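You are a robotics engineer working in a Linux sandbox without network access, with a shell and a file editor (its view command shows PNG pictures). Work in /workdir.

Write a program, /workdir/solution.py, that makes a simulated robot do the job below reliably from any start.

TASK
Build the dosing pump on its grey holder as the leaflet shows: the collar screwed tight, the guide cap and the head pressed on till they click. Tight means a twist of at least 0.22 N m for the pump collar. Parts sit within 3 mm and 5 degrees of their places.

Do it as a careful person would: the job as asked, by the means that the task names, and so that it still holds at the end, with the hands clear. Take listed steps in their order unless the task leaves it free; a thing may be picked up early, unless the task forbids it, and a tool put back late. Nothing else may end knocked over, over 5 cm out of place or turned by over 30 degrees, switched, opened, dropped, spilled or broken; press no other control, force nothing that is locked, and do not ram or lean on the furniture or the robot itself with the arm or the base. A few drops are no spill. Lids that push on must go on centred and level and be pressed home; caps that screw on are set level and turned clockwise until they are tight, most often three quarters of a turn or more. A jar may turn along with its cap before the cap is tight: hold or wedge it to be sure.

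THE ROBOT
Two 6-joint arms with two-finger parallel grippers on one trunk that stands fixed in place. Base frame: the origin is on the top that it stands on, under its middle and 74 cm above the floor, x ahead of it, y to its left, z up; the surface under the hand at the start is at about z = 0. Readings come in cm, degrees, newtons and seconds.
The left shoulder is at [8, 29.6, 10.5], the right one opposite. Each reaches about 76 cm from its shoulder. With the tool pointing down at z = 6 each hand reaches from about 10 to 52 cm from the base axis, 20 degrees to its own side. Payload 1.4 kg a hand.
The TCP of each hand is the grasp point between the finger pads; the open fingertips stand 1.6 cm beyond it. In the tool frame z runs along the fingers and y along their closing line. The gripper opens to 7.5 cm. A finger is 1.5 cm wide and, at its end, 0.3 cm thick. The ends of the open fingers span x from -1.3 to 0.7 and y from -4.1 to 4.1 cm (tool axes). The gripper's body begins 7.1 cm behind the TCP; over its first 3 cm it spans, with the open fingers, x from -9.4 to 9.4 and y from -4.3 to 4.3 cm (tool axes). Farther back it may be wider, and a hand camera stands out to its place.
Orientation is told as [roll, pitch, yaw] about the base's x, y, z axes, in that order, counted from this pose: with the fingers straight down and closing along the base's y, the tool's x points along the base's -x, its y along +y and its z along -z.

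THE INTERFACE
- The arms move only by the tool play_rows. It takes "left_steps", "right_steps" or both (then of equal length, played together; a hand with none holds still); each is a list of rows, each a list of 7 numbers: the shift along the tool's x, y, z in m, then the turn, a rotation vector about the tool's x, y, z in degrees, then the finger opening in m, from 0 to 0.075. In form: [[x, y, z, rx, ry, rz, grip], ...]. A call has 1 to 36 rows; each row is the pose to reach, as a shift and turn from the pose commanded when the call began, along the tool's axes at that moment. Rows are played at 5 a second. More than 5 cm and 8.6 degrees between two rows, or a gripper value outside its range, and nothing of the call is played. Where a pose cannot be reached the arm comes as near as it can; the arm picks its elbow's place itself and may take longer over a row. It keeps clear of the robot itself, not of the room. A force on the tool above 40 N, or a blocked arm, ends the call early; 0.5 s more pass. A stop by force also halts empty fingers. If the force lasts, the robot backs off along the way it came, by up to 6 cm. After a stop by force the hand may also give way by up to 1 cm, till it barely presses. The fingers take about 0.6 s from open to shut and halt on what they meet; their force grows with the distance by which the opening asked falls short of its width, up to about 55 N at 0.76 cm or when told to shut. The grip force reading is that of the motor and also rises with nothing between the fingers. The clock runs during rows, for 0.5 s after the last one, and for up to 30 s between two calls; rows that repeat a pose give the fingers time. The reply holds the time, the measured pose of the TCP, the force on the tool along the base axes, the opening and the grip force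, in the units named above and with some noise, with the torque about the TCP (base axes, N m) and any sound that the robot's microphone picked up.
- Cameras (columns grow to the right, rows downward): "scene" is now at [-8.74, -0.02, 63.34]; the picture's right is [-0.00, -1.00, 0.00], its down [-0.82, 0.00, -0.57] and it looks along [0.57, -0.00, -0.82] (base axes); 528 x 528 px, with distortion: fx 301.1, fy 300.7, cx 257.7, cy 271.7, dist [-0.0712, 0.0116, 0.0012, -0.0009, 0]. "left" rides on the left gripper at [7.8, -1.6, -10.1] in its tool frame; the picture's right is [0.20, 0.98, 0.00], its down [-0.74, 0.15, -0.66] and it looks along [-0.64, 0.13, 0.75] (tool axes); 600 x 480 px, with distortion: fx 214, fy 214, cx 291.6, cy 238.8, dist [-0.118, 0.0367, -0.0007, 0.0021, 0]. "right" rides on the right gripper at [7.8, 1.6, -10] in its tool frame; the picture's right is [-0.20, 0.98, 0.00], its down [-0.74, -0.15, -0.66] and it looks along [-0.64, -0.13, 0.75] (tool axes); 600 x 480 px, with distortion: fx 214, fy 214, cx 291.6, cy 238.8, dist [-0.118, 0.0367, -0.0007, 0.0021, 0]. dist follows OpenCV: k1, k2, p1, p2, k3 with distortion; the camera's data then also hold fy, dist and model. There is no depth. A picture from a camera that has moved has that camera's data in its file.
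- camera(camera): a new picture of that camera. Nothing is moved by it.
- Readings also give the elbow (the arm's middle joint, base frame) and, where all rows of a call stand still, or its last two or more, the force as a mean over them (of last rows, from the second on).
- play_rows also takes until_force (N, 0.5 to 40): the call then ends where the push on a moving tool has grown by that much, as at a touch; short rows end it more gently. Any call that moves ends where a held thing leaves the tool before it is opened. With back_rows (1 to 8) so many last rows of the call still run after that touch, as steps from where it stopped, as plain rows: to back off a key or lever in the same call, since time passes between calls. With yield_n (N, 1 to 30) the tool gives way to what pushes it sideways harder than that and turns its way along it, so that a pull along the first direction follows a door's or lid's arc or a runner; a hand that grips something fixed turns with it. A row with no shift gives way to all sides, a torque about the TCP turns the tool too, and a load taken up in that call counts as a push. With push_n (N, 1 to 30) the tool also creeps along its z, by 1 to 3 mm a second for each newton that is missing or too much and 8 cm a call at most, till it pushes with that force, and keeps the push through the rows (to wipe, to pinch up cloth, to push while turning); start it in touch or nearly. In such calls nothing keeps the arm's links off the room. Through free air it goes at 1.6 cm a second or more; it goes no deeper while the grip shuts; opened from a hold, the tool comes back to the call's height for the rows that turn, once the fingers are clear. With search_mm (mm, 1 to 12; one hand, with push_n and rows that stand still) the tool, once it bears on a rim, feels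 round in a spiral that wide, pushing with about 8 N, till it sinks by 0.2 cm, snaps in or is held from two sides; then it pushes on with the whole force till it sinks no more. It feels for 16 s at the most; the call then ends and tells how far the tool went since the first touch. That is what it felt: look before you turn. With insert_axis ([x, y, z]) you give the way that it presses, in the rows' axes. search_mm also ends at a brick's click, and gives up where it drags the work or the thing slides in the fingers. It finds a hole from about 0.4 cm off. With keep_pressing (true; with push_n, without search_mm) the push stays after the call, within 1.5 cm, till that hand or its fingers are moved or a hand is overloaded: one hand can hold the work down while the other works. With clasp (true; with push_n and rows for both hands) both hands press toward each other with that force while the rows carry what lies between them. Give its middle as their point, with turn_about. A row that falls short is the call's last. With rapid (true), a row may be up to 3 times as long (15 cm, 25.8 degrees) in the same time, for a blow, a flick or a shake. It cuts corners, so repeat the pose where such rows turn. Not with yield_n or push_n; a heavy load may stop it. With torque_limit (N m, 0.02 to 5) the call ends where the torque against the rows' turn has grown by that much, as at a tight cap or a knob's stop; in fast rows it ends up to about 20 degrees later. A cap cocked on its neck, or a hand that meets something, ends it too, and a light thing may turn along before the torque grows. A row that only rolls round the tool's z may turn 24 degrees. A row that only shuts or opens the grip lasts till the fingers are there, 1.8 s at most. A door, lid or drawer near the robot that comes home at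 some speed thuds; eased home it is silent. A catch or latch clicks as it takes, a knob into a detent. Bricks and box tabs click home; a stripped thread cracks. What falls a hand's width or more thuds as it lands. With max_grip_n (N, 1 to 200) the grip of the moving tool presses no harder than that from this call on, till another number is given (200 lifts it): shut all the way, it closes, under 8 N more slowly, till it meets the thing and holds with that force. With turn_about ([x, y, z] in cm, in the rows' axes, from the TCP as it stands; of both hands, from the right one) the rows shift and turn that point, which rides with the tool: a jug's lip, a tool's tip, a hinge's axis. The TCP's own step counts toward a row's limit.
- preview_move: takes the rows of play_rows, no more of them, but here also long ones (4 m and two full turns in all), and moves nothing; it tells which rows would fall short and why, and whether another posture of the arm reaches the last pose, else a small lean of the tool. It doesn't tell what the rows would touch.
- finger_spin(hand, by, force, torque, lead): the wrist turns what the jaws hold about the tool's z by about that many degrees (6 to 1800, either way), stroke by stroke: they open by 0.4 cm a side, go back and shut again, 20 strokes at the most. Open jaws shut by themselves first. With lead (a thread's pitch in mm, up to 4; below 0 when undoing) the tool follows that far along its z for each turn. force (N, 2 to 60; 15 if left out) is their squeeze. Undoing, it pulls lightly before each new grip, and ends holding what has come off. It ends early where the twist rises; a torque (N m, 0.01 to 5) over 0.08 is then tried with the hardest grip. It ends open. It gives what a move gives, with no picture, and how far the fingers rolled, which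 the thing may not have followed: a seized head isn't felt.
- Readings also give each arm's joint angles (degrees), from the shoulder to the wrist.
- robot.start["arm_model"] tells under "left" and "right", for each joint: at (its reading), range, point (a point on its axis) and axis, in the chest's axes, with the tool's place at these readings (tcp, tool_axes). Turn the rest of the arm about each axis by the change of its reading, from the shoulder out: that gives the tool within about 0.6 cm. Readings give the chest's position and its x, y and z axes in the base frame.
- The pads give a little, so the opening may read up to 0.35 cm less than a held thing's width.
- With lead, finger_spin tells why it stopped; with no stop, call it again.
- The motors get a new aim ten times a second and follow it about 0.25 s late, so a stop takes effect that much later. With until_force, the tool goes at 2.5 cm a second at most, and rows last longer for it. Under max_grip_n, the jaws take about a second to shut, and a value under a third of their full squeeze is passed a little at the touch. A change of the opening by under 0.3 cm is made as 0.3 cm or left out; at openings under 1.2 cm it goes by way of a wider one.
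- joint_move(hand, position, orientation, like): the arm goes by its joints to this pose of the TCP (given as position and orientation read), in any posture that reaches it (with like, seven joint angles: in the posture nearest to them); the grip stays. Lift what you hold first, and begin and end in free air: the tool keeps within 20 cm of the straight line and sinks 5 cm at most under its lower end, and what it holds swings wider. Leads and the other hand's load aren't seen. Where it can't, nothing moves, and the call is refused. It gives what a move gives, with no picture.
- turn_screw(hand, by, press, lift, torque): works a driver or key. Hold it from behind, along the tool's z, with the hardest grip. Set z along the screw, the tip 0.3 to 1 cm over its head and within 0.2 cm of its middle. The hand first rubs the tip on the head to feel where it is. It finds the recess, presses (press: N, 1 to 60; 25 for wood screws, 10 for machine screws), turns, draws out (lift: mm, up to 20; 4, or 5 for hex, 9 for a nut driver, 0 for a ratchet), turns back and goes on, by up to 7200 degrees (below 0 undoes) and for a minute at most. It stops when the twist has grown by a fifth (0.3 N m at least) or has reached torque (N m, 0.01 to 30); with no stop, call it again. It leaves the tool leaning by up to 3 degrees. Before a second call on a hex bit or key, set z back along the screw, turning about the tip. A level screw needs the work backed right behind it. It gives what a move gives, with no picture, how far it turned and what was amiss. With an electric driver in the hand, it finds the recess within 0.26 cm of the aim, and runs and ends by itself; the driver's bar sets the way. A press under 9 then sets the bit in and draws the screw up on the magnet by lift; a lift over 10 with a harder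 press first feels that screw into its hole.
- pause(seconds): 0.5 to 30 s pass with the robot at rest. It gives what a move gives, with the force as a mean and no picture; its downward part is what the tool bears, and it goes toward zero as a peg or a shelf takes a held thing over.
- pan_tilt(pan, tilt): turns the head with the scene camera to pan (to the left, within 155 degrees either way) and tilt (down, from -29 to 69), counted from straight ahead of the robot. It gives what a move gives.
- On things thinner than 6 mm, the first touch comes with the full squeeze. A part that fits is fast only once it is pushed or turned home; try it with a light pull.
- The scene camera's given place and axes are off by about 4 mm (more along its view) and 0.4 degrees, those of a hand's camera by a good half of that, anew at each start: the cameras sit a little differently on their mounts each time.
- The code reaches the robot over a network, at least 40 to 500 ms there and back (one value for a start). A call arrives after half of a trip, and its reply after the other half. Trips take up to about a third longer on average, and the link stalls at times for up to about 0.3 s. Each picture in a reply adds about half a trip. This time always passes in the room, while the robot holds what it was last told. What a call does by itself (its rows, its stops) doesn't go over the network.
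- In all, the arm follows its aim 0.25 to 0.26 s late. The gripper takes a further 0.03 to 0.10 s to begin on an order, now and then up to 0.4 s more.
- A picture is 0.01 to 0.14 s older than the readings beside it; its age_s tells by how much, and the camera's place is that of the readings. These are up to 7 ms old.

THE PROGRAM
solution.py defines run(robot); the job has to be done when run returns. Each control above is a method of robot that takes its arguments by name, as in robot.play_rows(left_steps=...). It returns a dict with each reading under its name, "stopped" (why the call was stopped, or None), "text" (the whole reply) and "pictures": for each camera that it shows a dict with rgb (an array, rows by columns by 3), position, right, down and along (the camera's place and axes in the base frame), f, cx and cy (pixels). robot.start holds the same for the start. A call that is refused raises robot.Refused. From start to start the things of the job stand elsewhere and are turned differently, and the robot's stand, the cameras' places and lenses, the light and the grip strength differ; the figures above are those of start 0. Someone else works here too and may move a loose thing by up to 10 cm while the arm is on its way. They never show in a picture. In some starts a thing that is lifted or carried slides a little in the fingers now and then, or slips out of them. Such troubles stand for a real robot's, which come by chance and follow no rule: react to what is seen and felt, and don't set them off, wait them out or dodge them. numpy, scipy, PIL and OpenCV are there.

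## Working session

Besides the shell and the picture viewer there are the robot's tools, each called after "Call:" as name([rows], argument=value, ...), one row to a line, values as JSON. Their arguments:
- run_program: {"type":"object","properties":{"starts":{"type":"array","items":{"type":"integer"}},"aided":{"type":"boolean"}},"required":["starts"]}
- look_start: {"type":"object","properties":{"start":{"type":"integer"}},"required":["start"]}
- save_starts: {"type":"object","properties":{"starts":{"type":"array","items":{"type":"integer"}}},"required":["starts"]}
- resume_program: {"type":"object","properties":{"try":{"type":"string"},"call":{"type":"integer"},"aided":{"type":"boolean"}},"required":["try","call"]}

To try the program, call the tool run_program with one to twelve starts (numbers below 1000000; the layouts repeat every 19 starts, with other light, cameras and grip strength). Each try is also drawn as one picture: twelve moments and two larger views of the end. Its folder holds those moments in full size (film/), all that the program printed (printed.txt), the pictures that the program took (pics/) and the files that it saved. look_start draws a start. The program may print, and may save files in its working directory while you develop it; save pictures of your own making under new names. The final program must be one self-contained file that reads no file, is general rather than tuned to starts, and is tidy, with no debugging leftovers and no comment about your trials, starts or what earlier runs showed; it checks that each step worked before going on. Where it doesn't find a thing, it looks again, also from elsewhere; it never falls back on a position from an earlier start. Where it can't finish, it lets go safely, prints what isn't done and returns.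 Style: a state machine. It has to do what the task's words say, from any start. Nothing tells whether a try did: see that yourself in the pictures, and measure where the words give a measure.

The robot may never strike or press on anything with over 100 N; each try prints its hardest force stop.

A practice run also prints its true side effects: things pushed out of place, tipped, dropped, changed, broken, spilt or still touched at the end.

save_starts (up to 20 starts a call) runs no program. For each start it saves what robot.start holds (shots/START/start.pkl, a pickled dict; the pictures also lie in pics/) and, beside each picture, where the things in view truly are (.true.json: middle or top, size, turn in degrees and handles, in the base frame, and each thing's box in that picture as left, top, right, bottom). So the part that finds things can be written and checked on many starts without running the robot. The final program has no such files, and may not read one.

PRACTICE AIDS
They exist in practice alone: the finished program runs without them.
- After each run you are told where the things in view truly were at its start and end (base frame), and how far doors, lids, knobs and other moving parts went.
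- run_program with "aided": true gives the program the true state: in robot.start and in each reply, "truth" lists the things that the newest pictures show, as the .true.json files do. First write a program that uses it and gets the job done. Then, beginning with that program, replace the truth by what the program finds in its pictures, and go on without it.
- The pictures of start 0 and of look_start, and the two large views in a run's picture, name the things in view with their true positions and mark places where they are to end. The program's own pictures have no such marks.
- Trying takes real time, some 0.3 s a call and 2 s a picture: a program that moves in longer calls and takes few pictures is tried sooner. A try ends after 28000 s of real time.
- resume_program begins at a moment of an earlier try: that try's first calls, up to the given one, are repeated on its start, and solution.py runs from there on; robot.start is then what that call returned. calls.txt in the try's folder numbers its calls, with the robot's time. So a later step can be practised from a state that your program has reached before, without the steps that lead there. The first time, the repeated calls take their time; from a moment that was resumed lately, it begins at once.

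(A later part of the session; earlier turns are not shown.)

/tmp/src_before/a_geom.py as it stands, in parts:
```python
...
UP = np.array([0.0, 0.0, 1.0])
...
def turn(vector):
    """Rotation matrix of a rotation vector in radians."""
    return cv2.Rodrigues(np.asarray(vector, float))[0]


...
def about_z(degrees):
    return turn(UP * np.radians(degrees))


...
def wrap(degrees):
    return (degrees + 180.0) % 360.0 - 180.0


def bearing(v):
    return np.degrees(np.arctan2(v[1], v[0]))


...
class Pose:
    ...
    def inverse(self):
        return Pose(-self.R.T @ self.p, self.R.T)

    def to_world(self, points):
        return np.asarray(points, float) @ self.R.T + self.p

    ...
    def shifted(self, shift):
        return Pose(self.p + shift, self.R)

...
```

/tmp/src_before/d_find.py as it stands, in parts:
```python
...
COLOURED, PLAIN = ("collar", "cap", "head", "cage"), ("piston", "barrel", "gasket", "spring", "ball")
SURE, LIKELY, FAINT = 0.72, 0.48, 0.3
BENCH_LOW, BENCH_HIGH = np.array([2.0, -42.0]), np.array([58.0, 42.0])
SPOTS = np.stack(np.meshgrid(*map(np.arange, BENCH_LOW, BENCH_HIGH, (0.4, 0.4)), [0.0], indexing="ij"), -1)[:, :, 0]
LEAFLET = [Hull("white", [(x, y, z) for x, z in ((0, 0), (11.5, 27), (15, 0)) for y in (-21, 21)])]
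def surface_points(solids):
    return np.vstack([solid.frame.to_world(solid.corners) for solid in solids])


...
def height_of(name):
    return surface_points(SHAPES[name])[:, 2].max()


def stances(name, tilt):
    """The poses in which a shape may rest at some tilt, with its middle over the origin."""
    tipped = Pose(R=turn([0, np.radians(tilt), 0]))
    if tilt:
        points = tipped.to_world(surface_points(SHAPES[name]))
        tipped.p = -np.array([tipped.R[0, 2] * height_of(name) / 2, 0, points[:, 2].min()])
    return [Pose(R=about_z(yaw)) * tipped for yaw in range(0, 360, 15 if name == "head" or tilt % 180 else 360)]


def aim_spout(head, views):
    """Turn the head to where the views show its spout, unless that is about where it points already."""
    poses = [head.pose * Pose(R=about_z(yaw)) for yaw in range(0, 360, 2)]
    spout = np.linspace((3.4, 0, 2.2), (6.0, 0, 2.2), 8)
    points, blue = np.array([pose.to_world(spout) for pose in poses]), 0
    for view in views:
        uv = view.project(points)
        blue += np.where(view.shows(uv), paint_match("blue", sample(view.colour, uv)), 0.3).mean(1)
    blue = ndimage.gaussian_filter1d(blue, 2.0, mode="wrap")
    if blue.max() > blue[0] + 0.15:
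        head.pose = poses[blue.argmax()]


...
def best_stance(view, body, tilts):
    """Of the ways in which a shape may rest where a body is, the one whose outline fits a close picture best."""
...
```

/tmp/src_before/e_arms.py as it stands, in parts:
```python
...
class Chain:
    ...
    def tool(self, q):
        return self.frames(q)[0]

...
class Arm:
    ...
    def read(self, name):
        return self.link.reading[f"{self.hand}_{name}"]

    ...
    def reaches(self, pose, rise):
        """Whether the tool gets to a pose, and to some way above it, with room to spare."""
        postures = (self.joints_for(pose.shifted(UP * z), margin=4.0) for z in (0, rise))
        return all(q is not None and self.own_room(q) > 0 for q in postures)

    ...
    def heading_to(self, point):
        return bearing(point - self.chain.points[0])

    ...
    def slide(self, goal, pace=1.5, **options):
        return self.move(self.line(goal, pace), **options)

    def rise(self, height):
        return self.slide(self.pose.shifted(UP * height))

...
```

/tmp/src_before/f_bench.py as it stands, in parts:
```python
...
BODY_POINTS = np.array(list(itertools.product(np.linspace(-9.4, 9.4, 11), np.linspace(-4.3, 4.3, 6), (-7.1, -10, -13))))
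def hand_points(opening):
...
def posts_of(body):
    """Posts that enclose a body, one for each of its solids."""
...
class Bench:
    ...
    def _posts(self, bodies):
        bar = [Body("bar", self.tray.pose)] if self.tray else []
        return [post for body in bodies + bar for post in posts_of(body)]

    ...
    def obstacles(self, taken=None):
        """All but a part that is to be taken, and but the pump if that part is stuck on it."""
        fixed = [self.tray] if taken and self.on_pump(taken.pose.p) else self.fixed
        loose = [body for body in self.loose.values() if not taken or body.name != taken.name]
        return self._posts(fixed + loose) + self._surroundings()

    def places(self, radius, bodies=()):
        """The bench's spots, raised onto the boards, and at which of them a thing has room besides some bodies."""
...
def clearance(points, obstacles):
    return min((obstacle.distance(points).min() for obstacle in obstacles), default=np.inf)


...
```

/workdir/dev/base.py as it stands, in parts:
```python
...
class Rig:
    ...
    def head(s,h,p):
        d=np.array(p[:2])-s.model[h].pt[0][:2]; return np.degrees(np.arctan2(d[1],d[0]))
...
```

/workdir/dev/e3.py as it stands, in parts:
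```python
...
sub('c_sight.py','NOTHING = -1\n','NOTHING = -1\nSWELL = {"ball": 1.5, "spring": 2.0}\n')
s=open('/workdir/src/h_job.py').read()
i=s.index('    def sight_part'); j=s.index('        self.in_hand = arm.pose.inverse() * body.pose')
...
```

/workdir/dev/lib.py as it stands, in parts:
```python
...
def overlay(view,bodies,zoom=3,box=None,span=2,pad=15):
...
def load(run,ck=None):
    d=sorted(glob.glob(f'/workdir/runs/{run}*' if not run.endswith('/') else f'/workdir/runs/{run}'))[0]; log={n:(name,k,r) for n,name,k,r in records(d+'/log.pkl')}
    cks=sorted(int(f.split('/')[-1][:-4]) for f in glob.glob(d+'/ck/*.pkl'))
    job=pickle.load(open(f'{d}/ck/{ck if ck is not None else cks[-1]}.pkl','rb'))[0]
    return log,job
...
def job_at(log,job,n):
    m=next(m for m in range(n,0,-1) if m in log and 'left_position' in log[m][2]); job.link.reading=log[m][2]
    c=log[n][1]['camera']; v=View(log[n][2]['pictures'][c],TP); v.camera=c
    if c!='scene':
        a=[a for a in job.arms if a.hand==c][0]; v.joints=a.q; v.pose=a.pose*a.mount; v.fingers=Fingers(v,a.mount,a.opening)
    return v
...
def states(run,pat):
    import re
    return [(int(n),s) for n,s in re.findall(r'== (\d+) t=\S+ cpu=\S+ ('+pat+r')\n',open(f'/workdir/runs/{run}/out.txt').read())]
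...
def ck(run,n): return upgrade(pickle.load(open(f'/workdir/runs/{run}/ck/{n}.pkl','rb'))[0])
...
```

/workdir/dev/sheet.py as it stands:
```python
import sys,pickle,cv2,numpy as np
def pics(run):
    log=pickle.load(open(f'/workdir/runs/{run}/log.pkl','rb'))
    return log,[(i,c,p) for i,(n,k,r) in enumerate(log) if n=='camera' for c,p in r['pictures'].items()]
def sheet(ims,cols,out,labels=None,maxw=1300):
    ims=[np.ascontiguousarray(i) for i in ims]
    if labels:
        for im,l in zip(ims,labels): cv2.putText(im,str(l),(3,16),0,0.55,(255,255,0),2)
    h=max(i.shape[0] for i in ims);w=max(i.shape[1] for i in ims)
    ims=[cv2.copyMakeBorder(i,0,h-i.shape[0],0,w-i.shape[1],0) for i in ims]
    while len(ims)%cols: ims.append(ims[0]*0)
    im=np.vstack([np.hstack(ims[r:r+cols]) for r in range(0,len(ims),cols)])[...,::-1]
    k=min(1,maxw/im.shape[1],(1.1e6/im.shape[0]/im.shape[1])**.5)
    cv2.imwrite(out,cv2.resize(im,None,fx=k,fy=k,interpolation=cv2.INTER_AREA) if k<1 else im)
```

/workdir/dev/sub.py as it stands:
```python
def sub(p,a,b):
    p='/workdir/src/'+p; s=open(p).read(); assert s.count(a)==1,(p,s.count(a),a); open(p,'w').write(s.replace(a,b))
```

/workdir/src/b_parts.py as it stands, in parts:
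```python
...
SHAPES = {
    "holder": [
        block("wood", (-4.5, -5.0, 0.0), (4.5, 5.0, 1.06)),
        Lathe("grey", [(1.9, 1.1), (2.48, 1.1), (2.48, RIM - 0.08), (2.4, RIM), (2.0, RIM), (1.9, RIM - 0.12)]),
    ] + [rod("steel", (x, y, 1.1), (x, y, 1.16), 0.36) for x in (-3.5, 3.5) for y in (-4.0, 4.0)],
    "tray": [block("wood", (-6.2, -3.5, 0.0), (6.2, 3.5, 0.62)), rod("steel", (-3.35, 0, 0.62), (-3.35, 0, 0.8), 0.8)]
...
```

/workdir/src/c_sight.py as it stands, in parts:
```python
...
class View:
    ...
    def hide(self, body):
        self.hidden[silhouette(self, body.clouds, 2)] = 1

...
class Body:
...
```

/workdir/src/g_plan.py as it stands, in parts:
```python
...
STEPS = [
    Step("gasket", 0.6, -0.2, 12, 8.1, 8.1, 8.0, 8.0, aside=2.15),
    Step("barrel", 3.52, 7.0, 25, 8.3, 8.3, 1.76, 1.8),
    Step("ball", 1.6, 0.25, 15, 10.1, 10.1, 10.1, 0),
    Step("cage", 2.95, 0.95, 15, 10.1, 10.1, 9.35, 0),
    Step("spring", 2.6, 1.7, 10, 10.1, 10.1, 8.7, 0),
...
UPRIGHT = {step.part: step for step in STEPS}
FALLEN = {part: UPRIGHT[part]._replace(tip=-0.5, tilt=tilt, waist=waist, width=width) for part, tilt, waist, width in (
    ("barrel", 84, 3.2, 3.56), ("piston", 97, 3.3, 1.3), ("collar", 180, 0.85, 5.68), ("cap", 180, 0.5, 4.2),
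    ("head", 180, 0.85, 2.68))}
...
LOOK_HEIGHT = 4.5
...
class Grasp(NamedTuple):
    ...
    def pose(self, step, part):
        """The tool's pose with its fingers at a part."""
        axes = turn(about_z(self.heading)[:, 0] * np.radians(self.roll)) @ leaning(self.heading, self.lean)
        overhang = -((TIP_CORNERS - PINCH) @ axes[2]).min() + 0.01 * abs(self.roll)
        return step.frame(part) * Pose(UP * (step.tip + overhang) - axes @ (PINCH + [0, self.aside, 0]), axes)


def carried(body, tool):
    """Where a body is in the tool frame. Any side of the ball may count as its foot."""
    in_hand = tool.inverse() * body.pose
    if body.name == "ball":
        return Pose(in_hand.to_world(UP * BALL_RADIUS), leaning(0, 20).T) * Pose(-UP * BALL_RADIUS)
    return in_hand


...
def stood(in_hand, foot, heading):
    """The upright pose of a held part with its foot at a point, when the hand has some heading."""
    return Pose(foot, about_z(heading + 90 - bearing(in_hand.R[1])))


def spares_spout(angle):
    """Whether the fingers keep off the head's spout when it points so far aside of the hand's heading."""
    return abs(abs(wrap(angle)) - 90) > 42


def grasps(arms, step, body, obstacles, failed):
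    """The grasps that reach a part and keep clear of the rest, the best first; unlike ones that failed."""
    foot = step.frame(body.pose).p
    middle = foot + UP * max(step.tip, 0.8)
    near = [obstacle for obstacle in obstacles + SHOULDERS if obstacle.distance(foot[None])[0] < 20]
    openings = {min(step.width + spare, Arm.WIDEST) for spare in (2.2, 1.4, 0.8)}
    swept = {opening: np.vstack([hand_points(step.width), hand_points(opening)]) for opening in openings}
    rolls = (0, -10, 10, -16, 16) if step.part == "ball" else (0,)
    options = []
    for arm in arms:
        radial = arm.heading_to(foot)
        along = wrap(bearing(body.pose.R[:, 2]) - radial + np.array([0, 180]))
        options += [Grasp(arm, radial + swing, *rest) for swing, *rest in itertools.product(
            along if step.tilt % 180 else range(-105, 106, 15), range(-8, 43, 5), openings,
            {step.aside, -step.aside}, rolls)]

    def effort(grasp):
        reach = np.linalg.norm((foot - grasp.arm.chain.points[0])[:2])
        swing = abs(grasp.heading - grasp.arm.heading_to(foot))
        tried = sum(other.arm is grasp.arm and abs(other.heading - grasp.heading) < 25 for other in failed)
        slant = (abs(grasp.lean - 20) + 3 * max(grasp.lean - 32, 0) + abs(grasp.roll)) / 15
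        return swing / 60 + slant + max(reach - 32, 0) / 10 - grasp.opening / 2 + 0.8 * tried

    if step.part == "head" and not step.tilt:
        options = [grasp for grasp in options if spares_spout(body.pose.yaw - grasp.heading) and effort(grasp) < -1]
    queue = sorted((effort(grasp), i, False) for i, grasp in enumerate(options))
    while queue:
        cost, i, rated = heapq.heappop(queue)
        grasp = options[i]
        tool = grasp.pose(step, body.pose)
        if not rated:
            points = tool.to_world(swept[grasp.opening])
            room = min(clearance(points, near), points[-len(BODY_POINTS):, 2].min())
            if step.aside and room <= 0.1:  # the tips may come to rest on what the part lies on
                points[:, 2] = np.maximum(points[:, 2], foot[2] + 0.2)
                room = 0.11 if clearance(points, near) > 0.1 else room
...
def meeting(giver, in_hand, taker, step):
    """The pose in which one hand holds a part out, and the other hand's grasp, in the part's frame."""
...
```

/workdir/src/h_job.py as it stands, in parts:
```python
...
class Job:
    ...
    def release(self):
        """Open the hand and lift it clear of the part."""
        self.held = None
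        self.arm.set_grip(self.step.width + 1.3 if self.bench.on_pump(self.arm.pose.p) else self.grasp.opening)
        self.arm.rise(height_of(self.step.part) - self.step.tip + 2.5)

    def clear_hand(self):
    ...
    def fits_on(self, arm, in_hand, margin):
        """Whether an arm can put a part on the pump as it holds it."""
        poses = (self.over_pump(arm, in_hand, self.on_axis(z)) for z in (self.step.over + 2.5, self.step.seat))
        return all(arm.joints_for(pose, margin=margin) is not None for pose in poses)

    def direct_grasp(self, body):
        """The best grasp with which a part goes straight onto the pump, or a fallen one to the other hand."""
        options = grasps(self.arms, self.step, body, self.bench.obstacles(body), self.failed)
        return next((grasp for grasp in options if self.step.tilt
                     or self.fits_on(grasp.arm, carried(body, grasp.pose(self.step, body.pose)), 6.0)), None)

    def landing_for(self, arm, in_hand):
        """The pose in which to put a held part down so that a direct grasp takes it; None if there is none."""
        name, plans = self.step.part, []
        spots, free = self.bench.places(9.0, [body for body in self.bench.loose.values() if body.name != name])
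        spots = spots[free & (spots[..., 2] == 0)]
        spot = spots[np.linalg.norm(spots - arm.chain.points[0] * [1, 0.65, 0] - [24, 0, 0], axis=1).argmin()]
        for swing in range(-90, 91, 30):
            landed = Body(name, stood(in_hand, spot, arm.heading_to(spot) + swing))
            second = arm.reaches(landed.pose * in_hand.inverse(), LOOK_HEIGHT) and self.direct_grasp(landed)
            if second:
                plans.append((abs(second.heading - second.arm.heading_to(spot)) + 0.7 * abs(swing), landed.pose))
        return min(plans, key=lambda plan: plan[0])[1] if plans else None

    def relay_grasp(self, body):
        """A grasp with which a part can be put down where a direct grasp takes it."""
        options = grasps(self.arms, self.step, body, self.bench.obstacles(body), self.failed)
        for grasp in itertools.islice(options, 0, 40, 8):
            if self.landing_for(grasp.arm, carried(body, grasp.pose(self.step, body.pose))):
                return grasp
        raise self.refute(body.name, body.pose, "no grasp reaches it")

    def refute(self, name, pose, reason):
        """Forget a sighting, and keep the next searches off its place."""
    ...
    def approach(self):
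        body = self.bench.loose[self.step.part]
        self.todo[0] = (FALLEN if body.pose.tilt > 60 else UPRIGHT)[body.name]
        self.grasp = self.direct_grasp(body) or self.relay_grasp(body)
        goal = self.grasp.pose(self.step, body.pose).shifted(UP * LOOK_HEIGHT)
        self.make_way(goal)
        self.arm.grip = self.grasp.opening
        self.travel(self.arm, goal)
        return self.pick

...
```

View /workdir/view/a.png

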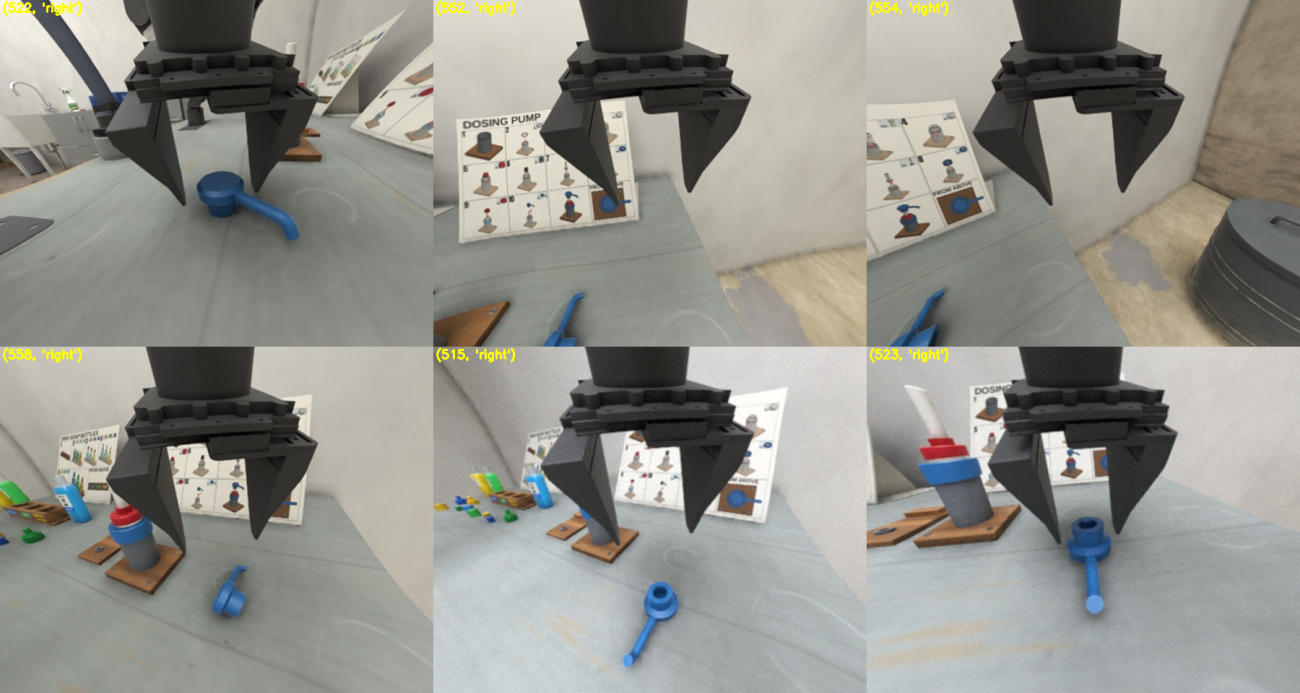

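```bash
cd /workdir/runs && for d in 02[4-9]_* 03[0-5]_* 040_* 043_*; do f=$d/out.txt; [ -f $f ] || f=$d/printed.txt; grep -H -E "^[a-z]+: .*(left the tool|slipped)" $f | cut -c1-110; done; ls -d 02[4-9]_* 03[0-5]_* 040_* 043_* | wc -l; ls -d 03[6-9]* 04[12]*; grep -h "LET FALL\|k[0-9] from" 03[6-9]*/printed.txt 04[12]*/out.txt 2>/dev/null | grep -E "head|spring|cage|gasket" | cut -c1-170
```

```text
028_start34/out.txt:collar: the left arm was stopped: stopped in row 7 (left hand): the held thing left the to
031_start22/out.txt:head: it has slipped out
032_start53/printed.txt:spring: the right arm was stopped: stopped in row 11 (right hand): the held thing left
043_start203/printed.txt:head: the right arm was stopped: stopped in row 6 (right hand): the held thing left t
043_start205/printed.txt:head: the right arm was stopped: stopped in row 4 (right hand): the held thing left t
83
036_start66
036_start67
036_start68
037_start66
038_start69
038_start70
038_start71
038_start72
039_start66
041_start88
041_start89
041_start90
041_start91
041_start92
041_start93
042_start119
042_start94
042_start95
042_start96
042_start97
042_start99
gasket k4 from [36.24  6.26 10.59] true [39.0, 11.8, 1.9] tilt 0 z [1.7, 2.1]
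cage k4 from [36.23  1.14 11.58] true [43.7, 4.2, 0.9] tilt 0 z [0.0, 1.8]
spring k5 from [ 40.47 -24.23  12.36] true [40.5, -29.8, 1.5] tilt 0 z [0.0, 3.0]
head k7 from [36.12 -9.39  4.25] true [33.8, -5.7, 2.2] tilt 169 z [-0.1, 4.5] yaw 45.0
gasket k4 from [37.19 12.26 14.11] true [49.3, 12.7, 0.2] tilt 0 z [0.0, 0.4]
cage k6 from [34.47  4.33 11.52] true [-297.5, -195.9, -72.5] tilt 90 z [-74.6, -70.5]
head k3 from [ 44.19 -16.9    6.64] true [42.6, -21.1, 1.5] tilt 0 z [0.0, 2.9] yaw 178.0
gasket k8 from [35.39  0.24 12.24] true [44.7, 10.6, 0.2] tilt 0 z [0.0, 0.4]
spring k8 from [32.83 -4.97 12.44] true [40.9, 1.3, 1.5] tilt 0 z [0.0, 3.0]
head k4 from [ 45.46 -28.25   4.22] true [45.7, -26.2, 1.5] tilt 0 z [0.0, 2.9] yaw 75.0
gasket: LET FALL true [41.6, 4.3, 0.2] tilt 0 z [0.0, 0.4]
gasket: LET FALL true [43.0, 9.0, 0.7] tilt 11 z [-0.2, 1.6]
gasket: LET FALL true [38.3, 4.4, 0.9] tilt 162 z [0.0, 1.9]
gasket: LET FALL true [43.5, 7.9, 0.7] tilt 11 z [-0.2, 1.5]
cage: LET FALL true [26.7, 13.9, 0.9] tilt 0 z [0.0, 1.8]
spring: LET FALL true [36.4, -12.0, 1.3] tilt 90 z [-0.5, 3.2]
cage: LET FALL true [26.5, 20.8, 0.9] tilt 180 z [0.0, 1.8]
spring: LET FALL true [24.0, -2.5, 1.5] tilt 0 z [0.0, 3.0]
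cage: LET FALL true [34.7, 8.1, 1.4] tilt 24 z [-0.3, 3.0]
cage: LET FALL true [44.2, 9.8, 0.9] tilt 0 z [0.0, 1.8]
spring: LET FALL true [44.0, -2.5, 1.5] tilt 0 z [0.0, 3.0]
cage: LET FALL true [49.5, 1.8, 0.9] tilt 180 z [0.0, 1.8]
spring: LET FALL true [47.6, -11.6, 1.3] tilt 90 z [-0.1, 2.8]
cage: LET FALL true [42.7, -5.7, 0.9] tilt 0 z [0.0, 1.8]
spring: LET FALL true [22.8, 0.1, 1.5] tilt 0 z [0.0, 3.0]
head: LET FALL true [30.7, -13.7, 1.5] tilt 0 z [0.0, 2.9] yaw -114.0
head: LET FALL true [31.3, -15.9, 1.5] tilt 0 z [0.0, 2.9] yaw 126.0
head: LET FALL true [20.9, -26.9, 1.3] tilt 72 z [-1.9, 4.5] yaw -145.0
head: LET FALL true [20.4, -17.0, 1.5] tilt 0 z [0.0, 2.9] yaw 153.0
```

```bash
cd /workdir/dev && cat > /tmp/w.py <<'E'
from lib import *
import time
run='042_start96'
print(states(run,r'\w+_head'))
job=ck(run,states(run,r'\w+_head')[-1][0])
for a in job.arms: print(a.chain.range.T)
step=FALLEN['head']
for arm in job.arms[1:]:
  other=[a for a in job.arms if a is not arm][0]
  for lean in (7,22,37):
    out=[]
    for yaw in range(0,360,30):
        body=Body('head',stances('head',180)[yaw//15].shifted([30,-15,0]))
        g=Grasp(arm,0,lean,5)
        ih=carried(body,g.pose(step,body.pose)); t=time.time()
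        arm.link.reading[arm.hand+'_opening']=2.6
        try: tool,gr=meeting(arm,ih,other,UPRIGHT['head']); out.append(f'{body.pose.yaw:.0f}:ok')
        except Setback: out.append(f'{body.pose.yaw:.0f}:--')
    print(arm.hand,lean,*out,f'{time.time()-t:.1f}s')
E
PYTHONPATH=.:$PYTHONPATH python /tmp/w.py
```

```text
[(689, 'find_head'), (693, 'approach_head'), (694, 'pick_head'), (703, 'carry_head'), (703, 'put_down_head'), (707, 'find_head'), (709, 'approach_head'), (710, 'pick_head'), (719, 'carry_head'), (724, 'recover_head'), (726, 'check_head'), (730, 'find_head'), (734, 'look_around_head'), (754, 'inspect_head'), (756, 'approach_head'), (757, 'pick_head'), (760, 'approach_head'), (761, 'pick_head'), (769, 'recover_head'), (771, 'check_head'), (775, 'find_head'), (778, 'look_around_head'), (797, 'inspect_head'), (799, 'approach_head'), (800, 'pick_head'), (803, 'recover_head'), (803, 'check_head'), (807, 'find_head'), (810, 'look_around_head'), (829, 'inspect_head'), (831, 'recover_head'), (831, 'check_head'), (835, 'find_head'), (838, 'look_around_head'), (858, 'inspect_head'), (860, 'recover_head')]
[[-148.  -88.    2.  -88.    2. -118.]
 [ 173.  118.  175.   88.  178.  118.]]
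[[-148.  -88.    2.  -88.    2. -118.]
 [ 173.  118.  175.   88.  178.  118.]]
right 7 180:-- -150:ok -120:ok -90:ok -60:ok -30:ok -0:-- 30:ok 60:ok 90:ok 120:ok 150:ok 4.2s
right 22 180:-- -150:ok -120:ok -90:ok -60:ok -30:ok -0:-- 30:ok 60:ok 90:ok 120:ok 150:ok 3.8s
right 37 180:-- -150:ok -120:ok -90:ok -60:ok -30:ok -0:-- 30:ok 60:ok 90:ok 120:ok 150:ok 4.3s
```

```bash
cd /workdir/dev && cp -r ../src src_v4 && cat sub.py && grep -n "FALLEN\|waist\|\.tilt\b" ../src/*.py | grep -v "pose\.tilt" && cat > /tmp/w.py <<'E'
from lib import *
import time
run='042_start96'
job=ck(run,860)
step=FALLEN['head']
for arm in job.arms:
  other=[a for a in job.arms if a is not arm][0]
  for lean in (22,):
    out=[]
    for yaw in (10,15,20,25,-15,-20,-25,165,160,155,-160):
        body=Body('head',(Pose(R=about_z(yaw))*stances('head',180)[12]).shifted([30,-15,0]))
        g=Grasp(arm,0,lean,5)
        ih=carried(body,g.pose(step,body.pose)); t=time.time()
        arm.link.reading[arm.hand+'_opening']=2.6
        try: tool,gr=meeting(arm,ih,other,UPRIGHT['head']); out.append(f'{body.pose.yaw:.0f}:ok')
        except Setback: out.append(f'{body.pose.yaw:.0f}:--')
    print(arm.hand,lean,*out,f'{time.time()-t:.1f}s')
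E
PYTHONPATH=.:$PYTHONPATH python /tmp/w.py
```

```text
def sub(p,a,b):
    p='/workdir/src/'+p; s=open(p).read(); assert s.count(a)==1,(p,s.count(a),a); open(p,'w').write(s.replace(a,b))
../src/a_geom.py:100:        return turn(unit(np.cross(UP, self.R[:, 2])) * np.radians(self.tilt))
../src/f_bench.py:90:            top = max(a[2], b[2]) + radius * np.sin(np.radians(frame.tilt))
../src/g_plan.py:16:    waist: float = 0.0  # how far along its axis it is then taken; tip counts from there
../src/g_plan.py:20:        return Pose(part.to_world(UP * self.waist)) if self.tilt else Pose(part.p, part.tipping)
../src/g_plan.py:35:FALLEN = {part: UPRIGHT[part]._replace(tip=-0.5, tilt=tilt, waist=waist, width=width) for part, tilt, waist, width in (
../src/g_plan.py:109:            along if step.tilt % 180 else range(-105, 106, 15), range(-8, 43, 5), openings,
../src/g_plan.py:119:    if step.part == "head" and not step.tilt:
../src/h_job.py:170:        return next((grasp for grasp in options if self.step.tilt
../src/h_job.py:219:                return max((locate(grounds, name, spots, free, tilt) for tilt in (0, FALLEN[name].tilt)),
../src/h_job.py:331:            self.dropped = self.step.part in FALLEN
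../src/h_job.py:343:        share, seen = best_stance(view, body, (0, FALLEN[body.name].tilt))
../src/h_job.py:375:        spans = (7, 5, 3, 2, 2) if body.name == "barrel" or self.step.tilt else (4, 3, 2, 2)
../src/h_job.py:404:        self.in_hand.p[1] += self.grasp.aside - self.in_hand.to_world(UP * (step.waist or step.tip))[1]
../src/h_job.py:444:        landing = self.held.pose if self.step.tilt else self.landing_for(self.arm, self.in_hand)
../src/h_job.py:458:        if self.step.tilt:
../src/h_job.py:736:            self.dropped |= bool(self.held) and self.step.part in FALLEN
left 22 10:-- 15:ok 20:ok 25:ok -15:ok -20:ok -25:ok 165:ok 160:ok 155:ok -160:ok 4.9s
right 22 10:-- 15:ok 20:ok 25:ok -15:ok -20:ok -25:ok 165:ok 160:ok 155:ok -160:ok 4.7s
```

```bash
cd /workdir/dev && cat > /tmp/x.py <<'E'
from sub import sub
sub('g_plan.py','''    waist: float = 0.0  # how far along its axis it is then taken; tip counts from there
''','''    waist: tuple = ()   # the point at which it is then taken; tip counts from there

    @property
    def pinched(self):
        return self.waist or UP * self.tip
''')
sub('g_plan.py','Pose(part.to_world(UP * self.waist))','Pose(part.to_world(self.waist))')
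sub('g_plan.py','''FALLEN = {part: UPRIGHT[part]._replace(tip=-0.5, tilt=tilt, waist=waist, width=width) for part, tilt, waist, width in (
    ("barrel", 84, 3.2, 3.56), ("piston", 97, 3.3, 1.3), ("collar", 180, 0.85, 5.68), ("cap", 180, 0.5, 4.2),
    ("head", 180, 0.85, 2.68))}
''','''FALLEN = [UPRIGHT[part]._replace(tip=-0.5, tilt=tilt, waist=(0, 0, z), width=width) for part, tilt, z, width in (
    ("barrel", 84, 3.2, 3.56), ("piston", 97, 3.3, 1.3), ("collar", 180, 0.85, 5.68), ("cap", 180, 0.5, 4.2),
    ("head", 180, 0.85, 2.68))]
BY_SPOUT = UPRIGHT["head"]._replace(tip=-0.8, tilt=72, waist=(3.6, 0, 2.2), width=0.84, squeeze=25)
RESTS = {part: {step.tilt: step for step in STEPS + FALLEN + [BY_SPOUT] if step.part == part} for part in UPRIGHT}
''')
sub('g_plan.py','''def carried(body, tool):''','''def step_for(body):
    """How a part is taken as it lies."""
    return min(RESTS[body.name].values(), key=lambda step: abs(step.tilt - body.pose.tilt))


def carried(body, tool):''')
sub('g_plan.py','''    rolls = (0, -10, 10, -16, 16) if step.part == "ball" else (0,)
''','''    rolls, lengthwise = (0, -10, 10, -16, 16) if step.part == "ball" else (0,), body.pose.R[:, 2]
    if step is BY_SPOUT:
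        rolls, lengthwise, near = (0, -10, 10, -18, 18), body.pose.R[:, 0], near + posts_of(body)[:1]
''')
sub('g_plan.py','along = wrap(bearing(body.pose.R[:, 2]) - radial','along = wrap(bearing(lengthwise) - radial')
sub('g_plan.py','''        slant = (abs(grasp.lean - 20) + 3 * max(grasp.lean - 32, 0) + abs(grasp.roll)) / 15
''','''        slant = (abs(grasp.lean - 20) + 3 * max(grasp.lean - 32, 0) + abs(grasp.roll)) / 15
        if step is BY_SPOUT:  # the more from its top's side it is taken, the less the hand leans to stand it up
            slant += 8 * grasp.pose(step, body.pose).R[:, 2] @ body.pose.R[:, 2]
''')
sub('g_plan.py','''        options = [grasp for grasp in options if spares_spout(body.pose.yaw - grasp.heading) and effort(grasp) < -1]
''','''        options = [grasp for grasp in options if spares_spout(body.pose.yaw - grasp.heading) and effort(grasp) < -1]
    elif step.part == "head" and step is not BY_SPOUT:  # crosswise fingers leave the other hand room to take over
        options = [grasp for grasp in options if abs(abs(wrap(body.pose.yaw - grasp.heading)) - 90) < 65]
''')

sub('d_find.py','''    tipped = Pose(R=turn([0, np.radians(tilt), 0]))
    if tilt:
        points = tipped.to_world(surface_points(SHAPES[name]))
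        tipped.p = -np.array([tipped.R[0, 2] * height_of(name) / 2, 0, points[:, 2].min()])
    return [Pose(R=about_z(yaw)) * tipped for yaw in range(0, 360, 15 if name == "head" or tilt % 180 else 360)]
''','''    poses = []
    for spin in (-SPOUT_ASIDE, SPOUT_ASIDE) if name == "head" and tilt % 180 else (0,):
        tipped = Pose(R=turn([0, np.radians(tilt), 0]) @ about_z(spin))
        if tilt:
            points = tipped.to_world(surface_points(SHAPES[name]))
            tipped.p = -np.array([tipped.R[0, 2] * height_of(name) / 2, 0, points[:, 2].min()])
        poses += [Pose(R=about_z(yaw)) * tipped for yaw in range(0, 360, 15 if name == "head" or tilt % 180 else 360)]
    return poses
''')
sub('d_find.py','''SURE, LIKELY, FAINT = 0.72, 0.48, 0.3
''','''SURE, LIKELY, FAINT = 0.72, 0.48, 0.3
SPOUT_ASIDE = 78  # how far from straight down the spout points when the head lies on its side
''')
sub('d_find.py','''    """Turn the head to where the views show its spout, unless that is about where it points already."""
''','''    """Turn a level head to where the views show its spout, unless that is about where it points already."""
''')
sub('d_find.py','''    if blue.max() > blue[0] + 0.15:''','''    if blue.max() > blue[0] + 0.15 and abs(head.pose.R[2, 2]) > 0.7:''')

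sub('h_job.py','''        options = grasps(self.arms, self.step, body, self.bench.obstacles(body), self.failed)
        return next((grasp for grasp in options if self.step.tilt
                     or self.fits_on(grasp.arm, carried(body, grasp.pose(self.step, body.pose)), 6.0)), None)
''','''        step = step_for(body)
        options = [] if step is BY_SPOUT else grasps(self.arms, step, body, self.bench.obstacles(body), self.failed)
        return next((grasp for grasp in options
                     if step.tilt or self.fits_on(grasp.arm, carried(body, grasp.pose(step, body.pose)), 6.0)), None)
''')
sub('h_job.py','''            second = arm.reaches(landed.pose * in_hand.inverse(), LOOK_HEIGHT) and self.direct_grasp(landed)
''','''            tool = landed.pose * in_hand.inverse()
            points = tool.to_world(hand_points(self.step.width + 2.2))
            roomy = clearance(points, self.bench.obstacles(landed)) > 1 and points[-len(BODY_POINTS):, 2].min() > 0.5
            second = roomy and arm.reaches(tool, LOOK_HEIGHT) and self.direct_grasp(landed)
''')
sub('h_job.py','for tilt in (0, FALLEN[name].tilt)),','for tilt in RESTS[name]),')
sub('h_job.py','self.dropped = self.step.part in FALLEN','self.dropped = len(RESTS[self.step.part]) > 1')
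sub('h_job.py','best_stance(view, body, (0, FALLEN[body.name].tilt))','best_stance(view, body, RESTS[body.name])')
sub('h_job.py','self.todo[0] = (FALLEN if body.pose.tilt > 60 else UPRIGHT)[body.name]','self.todo[0] = step_for(body)')
sub('h_job.py','self.in_hand.to_world(UP * (step.waist or step.tip))[1]','self.in_hand.to_world(step.pinched)[1]')
sub('h_job.py','landing = self.held.pose if self.step.tilt else','landing = self.held.pose if self.step in FALLEN else')
sub('h_job.py','''        if self.step.tilt:
            return self.hand_over
        if not self.fits_on(''','''        if self.step in FALLEN:
            return self.hand_over
        if self.step is BY_SPOUT or not self.fits_on(''')
sub('h_job.py','bool(self.held) and self.step.part in FALLEN','bool(self.held) and len(RESTS[self.step.part]) > 1')
sub('h_job.py','''        self.arm.rise(height_of(self.step.part) - self.step.tip + 2.5)
''','''        if self.step is BY_SPOUT:
            self.arm.slide(self.arm.pose * Pose(-2 * UP))
        self.arm.rise(height_of(self.step.part) - self.step.tip + 2.5)
''')
E
PYTHONPATH=. python /tmp/x.py && cat > /tmp/w.py <<'E'
from lib import *
import time
run='042_start96'
log,_=load(run+'/',0)
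print([ (n,log[n][1].get('camera')) for n in range(730,760) if log[n][0]=='camera'])
job=ck(run,754); print(job.bench.loose['head'].pose.p, job.dropped)
for n in (756,799,831,860):
    ns=[m for m in range(n,n-4,-1) if log[m][0]=='camera']
    j=ck(run,{756:754,799:797,831:829,860:858}[n]); v=job_at(log,j,ns[0]); v.hide(v.fingers); t=time.time()
    share,b=best_stance(v,j.bench.loose['head'],RESTS['head'])
    print(n,share,b.pose.p,b.pose.tilt,b.pose.yaw,b.pose.R[2],time.time()-t)
    cv2.imwrite(f'/tmp/o{n}.png',overlay(v,[b],320)[...,::-1])
sheet([cv2.imread(f'/tmp/o{n}.png')[...,::-1] for n in (756,799,831,860)],4,'/workdir/view/a.png')
E
PYTHONPATH=.:$PYTHONPATH python /tmp/w.py
```

```text
[(730, 'left'), (734, 'scene'), (735, 'scene'), (737, 'left'), (739, 'left'), (741, 'left'), (743, 'left'), (747, 'right'), (749, 'right'), (751, 'right'), (753, 'right'), (756, 'right'), (758, 'right')]
[ 23.6 -25.6   2.9] True
756 0.8548387096774194 [ 24.52 -27.27   1.16] 73.4184337486992 -145.49663979510285 [-0.15  0.95  0.29] 4.471222877502441
799 0.875 [ 24.52 -27.31   1.15] 73.67294789968714 -145.28791696107996 [-0.16  0.95  0.28] 4.2142579555511475
831 0.8629032258064516 [ 24.45 -27.26   1.16] 73.43376965337876 -145.3779493265494 [-0.15  0.95  0.29] 4.172354221343994
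860 0.8582677165354331 [ 24.45 -27.26   1.17] 73.29556378257159 -145.45387922339515 [-0.15  0.95  0.29] 4.166419982910156
```

View /workdir/view/a.png

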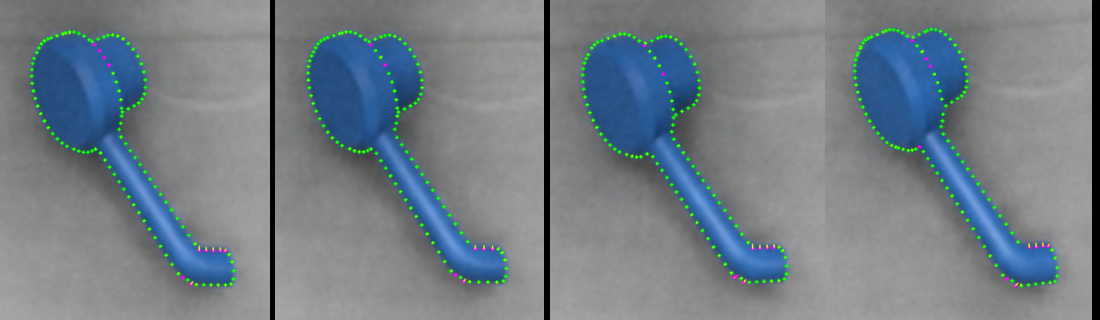

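```bash
cd /workdir/dev && cat > /tmp/w.py <<'E'
from lib import *
import time
run='042_start96'
job=ck(run,756); job.failed=[]; job.todo=[BY_SPOUT]
print(job.bench.holder.pose.p)
rng=np.random.default_rng(1); S=stances('head',72)
for k in range(16):
    while True:
        p=np.array([rng.uniform(18,46),rng.uniform(-30,12),0]); b=Body('head',S[rng.integers(48)].shifted(p))
        if clearance(np.vstack(b.clouds),job.bench._posts(job.bench.fixed))>0.5: break
    job.bench.loose={'head':b}; t=time.time()
    try:
        g=job.relay_grasp(b); ih=carried(b,g.pose(BY_SPOUT,b.pose)); L=job.landing_for(g.arm,ih); tool=L*ih.inverse()
        print(p,round(b.pose.yaw),g.arm.hand,np.array(g[1:]),'land',L.p,round(L.yaw),'tool',tool.R[:,2],f'{time.time()-t:.1f}s')
    except Setback as e: print(p,round(b.pose.yaw),e,f'{time.time()-t:.1f}s',len(list(grasps(job.arms,BY_SPOUT,b,job.bench.obstacles(b),[]))))
E
PYTHONPATH=.:$PYTHONPATH python /tmp/w.py
```

```text
[33.9  -0.56 -0.  ]
[ 44.56 -16.9    0.  ] 4 right [  3.76  12.     3.04   0.   -18.  ] land [ 30.  -19.6   0. ] -31 tool [ 0.71  0.43 -0.56] 8.2s
[ 33.39 -28.84   0.  ] -161 right [18.76 32.    3.04  0.   18.  ] land [ 30.  -19.6   0. ] -151 tool [ 0.69 -0.49 -0.53] 0.6s
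[39.1 -7.4  0. ] -49 right [131.24  22.     1.64   0.   -18.  ] land [ 30.  -19.6   0. ] -163 tool [-0.06  0.82 -0.57] 7.7s
[ 40.08 -17.27   0.  ] 139 right [-41.24  32.     3.04   0.    18.  ] land [ 30.  -19.6   0. ] -151 tool [ 0.69 -0.49 -0.53] 0.9s
[ 30.7  -24.37   0.  ] -176 no grasp reaches it 1.2s 12
[ 23.7  -18.98   0.  ] -161 no grasp reaches it 1.1s 24
[ 39.01 -18.22   0.  ] -101 right [78.76 32.    3.04  0.   18.  ] land [ 30.  -19.6   0. ] -151 tool [ 0.69 -0.49 -0.53] 0.7s
[45.46 10.39  0.  ] -101 no grasp reaches it 2.8s 87
[22.5  10.74  0.  ] 109 right [108.76  -3.     3.04   0.   -18.  ] land [ 30.  -19.6   0. ] -31 tool [ 0.52  0.62 -0.59] 5.6s
[ 32.45 -25.13   0.  ] -146 right [33.76 32.    3.04  0.   18.  ] land [ 30.  -19.6   0. ] -151 tool [ 0.69 -0.49 -0.53] 0.6s
[ 43.68 -28.34   0.  ] -124 right [ 56.24  32.     3.04   0.   -18.  ] land [ 30.  -19.6   0. ] -163 tool [ 0.11  0.84 -0.53] 0.6s
[ 30.86 -27.38   0.  ] 101 no grasp reaches it 1.2s 140
[25.28  5.28  0.  ] 146 no grasp reaches it 3.1s 129
[22.14  4.42  0.  ] -94 right [ 86.24  32.     3.04   0.   -18.  ] land [ 30.  -19.6   0. ] -163 tool [ 0.11  0.84 -0.53] 1.0s
[ 40.47 -21.96   0.  ] 49 right [ 48.76  -8.     3.04   0.   -18.  ] land [ 30.  -19.6   0. ] -61 tool [ 0.73  0.35 -0.59] 5.4s
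[20.28  5.92  0.  ] -154 no grasp reaches it 1.9s 107
```

```bash
cd /workdir/dev && cat > /tmp/w.py <<'E'
from lib import *
import time
run='042_start96'
job=ck(run,756); job.failed=[]; job.todo=[BY_SPOUT]
S=stances('head',72)
for p,yaw in (((30.7,-24.37,0),-176),((45.46,10.39,0),-101),((30.86,-27.38,0),101),((25.28,5.28,0),146)):
  for s in S:
    if abs(wrap(s.yaw-yaw))>2: continue
    b=Body('head',s.shifted(np.array(p))); job.bench.loose={'head':b}
    for g in list(grasps(job.arms,BY_SPOUT,b,job.bench.obstacles(b),[]))[:17:16]:
        arm=g.arm; ih=carried(b,g.pose(BY_SPOUT,b.pose)); spot=np.array([30,-19.6 if arm.hand=='right' else 19.6,0]); o=[]
        for swing in range(-120,121,30):
            landed=Body('head',stood(ih,spot,arm.heading_to(spot)+swing)); tool=landed.pose*ih.inverse(); pts=tool.to_world(hand_points(3))
            o.append(f"{swing}:{clearance(pts,job.bench.obstacles(landed)):.0f},{pts[-len(BODY_POINTS):,2].min():.1f},{'R' if arm.reaches(tool,4.5) else '-'}")
        print(p,yaw,arm.hand,np.array(g[1:]),*o)
E
PYTHONPATH=.:$PYTHONPATH python /tmp/w.py
```

```text
(30.7, -24.37, 0) -176 left [  3.76  27.     3.04   0.   -18.  ] -120:-2,-2.4,- -90:-2,-2.4,- -60:-3,-2.4,- -30:-3,-2.4,- 0:-1,-2.4,- 30:-1,-2.4,- 60:-2,-2.4,- 90:-1,-2.4,- 120:2,-2.4,-
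(45.46, 10.39, 0) -101 right [78.76 32.    3.04  0.    0.  ] -120:-1,-0.5,- -90:-2,-0.5,- -60:1,-0.5,- -30:0,-0.5,- 0:3,-0.5,R 30:9,-0.5,- 60:13,-0.5,- 90:17,-0.5,- 120:12,-0.5,-
(45.46, 10.39, 0) -101 left [-101.24    2.      2.24    0.      0.  ] -120:0,-0.1,- -90:2,-0.1,- -60:0,-0.1,- -30:0,-0.1,R 0:-1,-0.1,- 30:-1,-0.1,- 60:-0,-0.1,- 90:-1,-0.1,- 120:-1,-0.1,-
(30.86, -27.38, 0) 101 right [-78.76  32.     3.04   0.   -10.  ] -120:2,0.1,- -90:8,0.1,- -60:11,0.1,- -30:13,0.1,- 0:15,0.1,R 30:11,0.1,- 60:8,0.1,- 90:6,0.1,- 120:3,0.1,-
(30.86, -27.38, 0) 101 right [-78.76  37.     1.64   0.     0.  ] -120:1,-0.9,- -90:8,-0.9,- -60:10,-0.9,- -30:13,-0.9,- 0:15,-0.9,R 30:9,-0.9,- 60:6,-0.9,- 90:6,-0.9,- 120:2,-0.9,-
(25.28, 5.28, 0) 146 left [-33.76  32.     3.04   0.   -18.  ] -120:-2,0.7,- -90:-2,0.7,- -60:3,0.7,- -30:7,0.7,- 0:5,0.7,R 30:2,0.7,- 60:2,0.7,- 90:-1,0.7,- 120:0,0.7,-
(25.28, 5.28, 0) 146 left [-33.76  32.     1.64   0.     0.  ] -120:-1,-0.5,- -90:-2,-0.5,- -60:5,-0.5,- -30:6,-0.5,- 0:3,-0.5,R 30:0,-0.5,- 60:-0,-0.5,- 90:-2,-0.5,- 120:-1,-0.5,-
```

```bash
cd /workdir/dev && cat > /tmp/x.py <<'E'
from sub import sub
s=open('/workdir/src/h_job.py').read()
a=s.index('    def landing_for'); b=s.index('    def relay_grasp')
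sub('h_job.py',s[a:b],'''    def landing_for(self, arm, in_hand):
        """The pose in which to put a held part down so that a direct grasp takes it; None if there is none."""
        name, hand = self.step.part, hand_points(self.step.width + 2.2)
        spots, free = self.bench.places(9.0, [body for body in self.bench.loose.values() if body.name != name])
        spots = spots[free & (spots[..., 2] == 0)]
        for outwards in (0.65, 0.9):
            spot = spots[np.linalg.norm(spots - arm.chain.points[0] * [1, outwards, 0] - [24, 0, 0], axis=1).argmin()]
            plans = []
            for swing in range(-90, 91, 15 if self.step is BY_SPOUT else 30):
                landed = Body(name, stood(in_hand, spot, arm.heading_to(spot) + swing))
                landing = short_of_upright(landed, in_hand) if self.step is BY_SPOUT else landed.pose
                tool = landing * in_hand.inverse()
                points = tool.to_world(hand)
                room = min(clearance(points, self.bench.obstacles(landed)), points[-len(BODY_POINTS):, 2].min())
                second = room > 0.7 and arm.reaches(tool, LOOK_HEIGHT) and self.direct_grasp(landed)
                if second:
                    plans.append((abs(second.heading - second.arm.heading_to(spot)) + 0.7 * abs(swing), landing))
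            if plans:
                return min(plans, key=lambda plan: plan[0])[1]
        return None

''')
sub('g_plan.py','''def spares_spout(angle):''','''def short_of_upright(head, in_hand):
    """The pose of a head that is tipped so little that it rights itself, to the side that spares the hand its lean."""
    tipped = head.pose * Pose(R=turn([np.radians(18) * np.sign(-in_hand.R[2, 1]), 0, 0]))
    return tipped.shifted(-UP * (tipped.to_world(surface_points(head.solids))[:, 2].min() - 0.15))


def spares_spout(angle):''')
E
PYTHONPATH=. python /tmp/x.py; cat > /tmp/w.py <<'E'
from lib import *
import time
run='042_start96'
job=ck(run,756); job.failed=[]; job.todo=[BY_SPOUT]
rng=np.random.default_rng(1); S=stances('head',72)
for k in range(24):
    while True:
        p=np.array([rng.uniform(18,46),rng.uniform(-30,12),0]); b=Body('head',S[rng.integers(48)].shifted(p))
        if clearance(np.vstack(b.clouds),job.bench._posts(job.bench.fixed))>0.5: break
    job.bench.loose={'head':b}; t=time.time()
    try:
        g=job.relay_grasp(b); ih=carried(b,g.pose(BY_SPOUT,b.pose)); L=job.landing_for(g.arm,ih); tool=L*ih.inverse()
        print(p,round(b.pose.yaw),g.arm.hand,np.array(g[1:]),'land',L.p,round(L.yaw),'tool',tool.R[:,2],f'{time.time()-t:.1f}s')
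    except Setback as e: print(p,round(b.pose.yaw),e,f'{time.time()-t:.1f}s',len(list(grasps(job.arms,BY_SPOUT,b,job.bench.obstacles(b),[]))))
E
PYTHONPATH=.:$PYTHONPATH python /tmp/w.py
```

```text
[ 44.56 -16.9    0.  ] 4 right [  3.76  12.     3.04   0.   -18.  ] land [ 30.   -19.6    0.56] -61 tool [ 0.64 -0.08 -0.76] 19.3s
[ 33.39 -28.84   0.  ] -161 right [18.76 32.    3.04  0.   18.  ] land [ 30.   -19.6    0.56] -151 tool [ 0.59 -0.32 -0.74] 2.8s
[39.1 -7.4  0. ] -49 right [131.24  22.     1.64   0.   -18.  ] land [ 30.   -19.6    0.56] -148 tool [-0.15  0.6  -0.79] 42.1s
[ 40.08 -17.27   0.  ] 139 right [-41.24  32.     3.04   0.    18.  ] land [ 30.   -19.6    0.56] -151 tool [ 0.59 -0.32 -0.74] 3.2s
[ 30.7  -24.37   0.  ] -176 no grasp reaches it 1.3s 12
[ 23.7  -18.98   0.  ] -161 left [-161.24    2.      3.04    0.     10.  ] land [28.4  23.2   0.56] -45 tool [ 0.78  0.46 -0.43] 1.1s
[ 39.01 -18.22   0.  ] -101 right [78.76 32.    3.04  0.   18.  ] land [ 30.   -19.6    0.56] -151 tool [ 0.59 -0.32 -0.74] 3.1s
[45.46 10.39  0.  ] -101 right [78.76 32.    3.04  0.    0.  ] land [ 30.   -19.6    0.56] -157 tool [ 0.62 -0.55 -0.56] 2.2s
[22.5  10.74  0.  ] 109 right [108.76  -3.     3.04   0.   -18.  ] land [ 30.   -19.6    0.56] -61 tool [ 0.57  0.16 -0.81] 17.0s
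[ 32.45 -25.13   0.  ] -146 right [33.76 32.    3.04  0.   18.  ] land [ 30.   -19.6    0.56] -151 tool [ 0.59 -0.32 -0.74] 2.8s
[ 43.68 -28.34   0.  ] -124 right [ 56.24  32.     3.04   0.   -18.  ] land [ 30.   -19.6    0.56] -148 tool [ 0.    0.67 -0.74] 5.3s
[ 30.86 -27.38   0.  ] 101 right [-78.76  32.     3.04   0.   -10.  ] land [ 30.   -19.6    0.56] -146 tool [-0.08  0.74 -0.67] 5.1s
[25.28  5.28  0.  ] 146 left [-33.76  22.     1.64   0.   -18.  ] land [28.4  23.2   0.56] 67 tool [ 0.46 -0.41 -0.79] 32.0s
[22.14  4.42  0.  ] -94 right [ 86.24  32.     3.04   0.   -18.  ] land [ 30.   -19.6    0.56] -148 tool [ 0.    0.67 -0.74] 6.0s
[ 40.47 -21.96   0.  ] 49 right [ 48.76  -8.     3.04   0.   -18.  ] land [ 30.   -19.6    0.56] -61 tool [ 0.53  0.24 -0.81] 14.5s
[20.28  5.92  0.  ] -154 left [-153.76   -8.      3.04    0.     18.  ] land [28.4  23.2   0.56] -23 tool [-0.18 -0.56 -0.81] 4.8s
[ 42.54 -10.18   0.  ] -19 no grasp reaches it 82.2s 35
[ 25.67 -29.7    0.  ] -34 no grasp reaches it 69.5s 78
[ 25.89 -20.96   0.  ] -139 left [-138.76    2.      3.04    0.     18.  ] land [28.4  23.2   0.56] -23 tool [-0.01 -0.6  -0.8 ] 4.2s
[22.21 -9.75  0.  ] 154 right [-26.24  27.     3.04   0.    18.  ] land [ 30.   -19.6    0.56] -151 tool [ 0.53 -0.37 -0.77] 3.3s
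[18.69 -1.71  0.  ] -131 right [48.76 32.    3.04  0.   18.  ] land [ 30.   -19.6    0.56] -151 tool [ 0.59 -0.32 -0.74] 2.8s
[ 36.49 -19.69   0.  ] -154 right [ 26.24  32.     3.04   0.   -18.  ] land [ 30.   -19.6    0.56] -148 tool [ 0.    0.67 -0.74] 5.1s
[23.93  4.91  0.  ] -94 right [ 86.24  32.     3.04   0.   -18.  ] land [ 30.   -19.6    0.56] -148 tool [ 0.    0.67 -0.74] 5.0s
[19.76  4.67  0.  ] -116 right [63.76 32.    3.04  0.   18.  ] land [ 30.   -19.6    0.56] -151 tool [ 0.59 -0.32 -0.74] 2.7s
```

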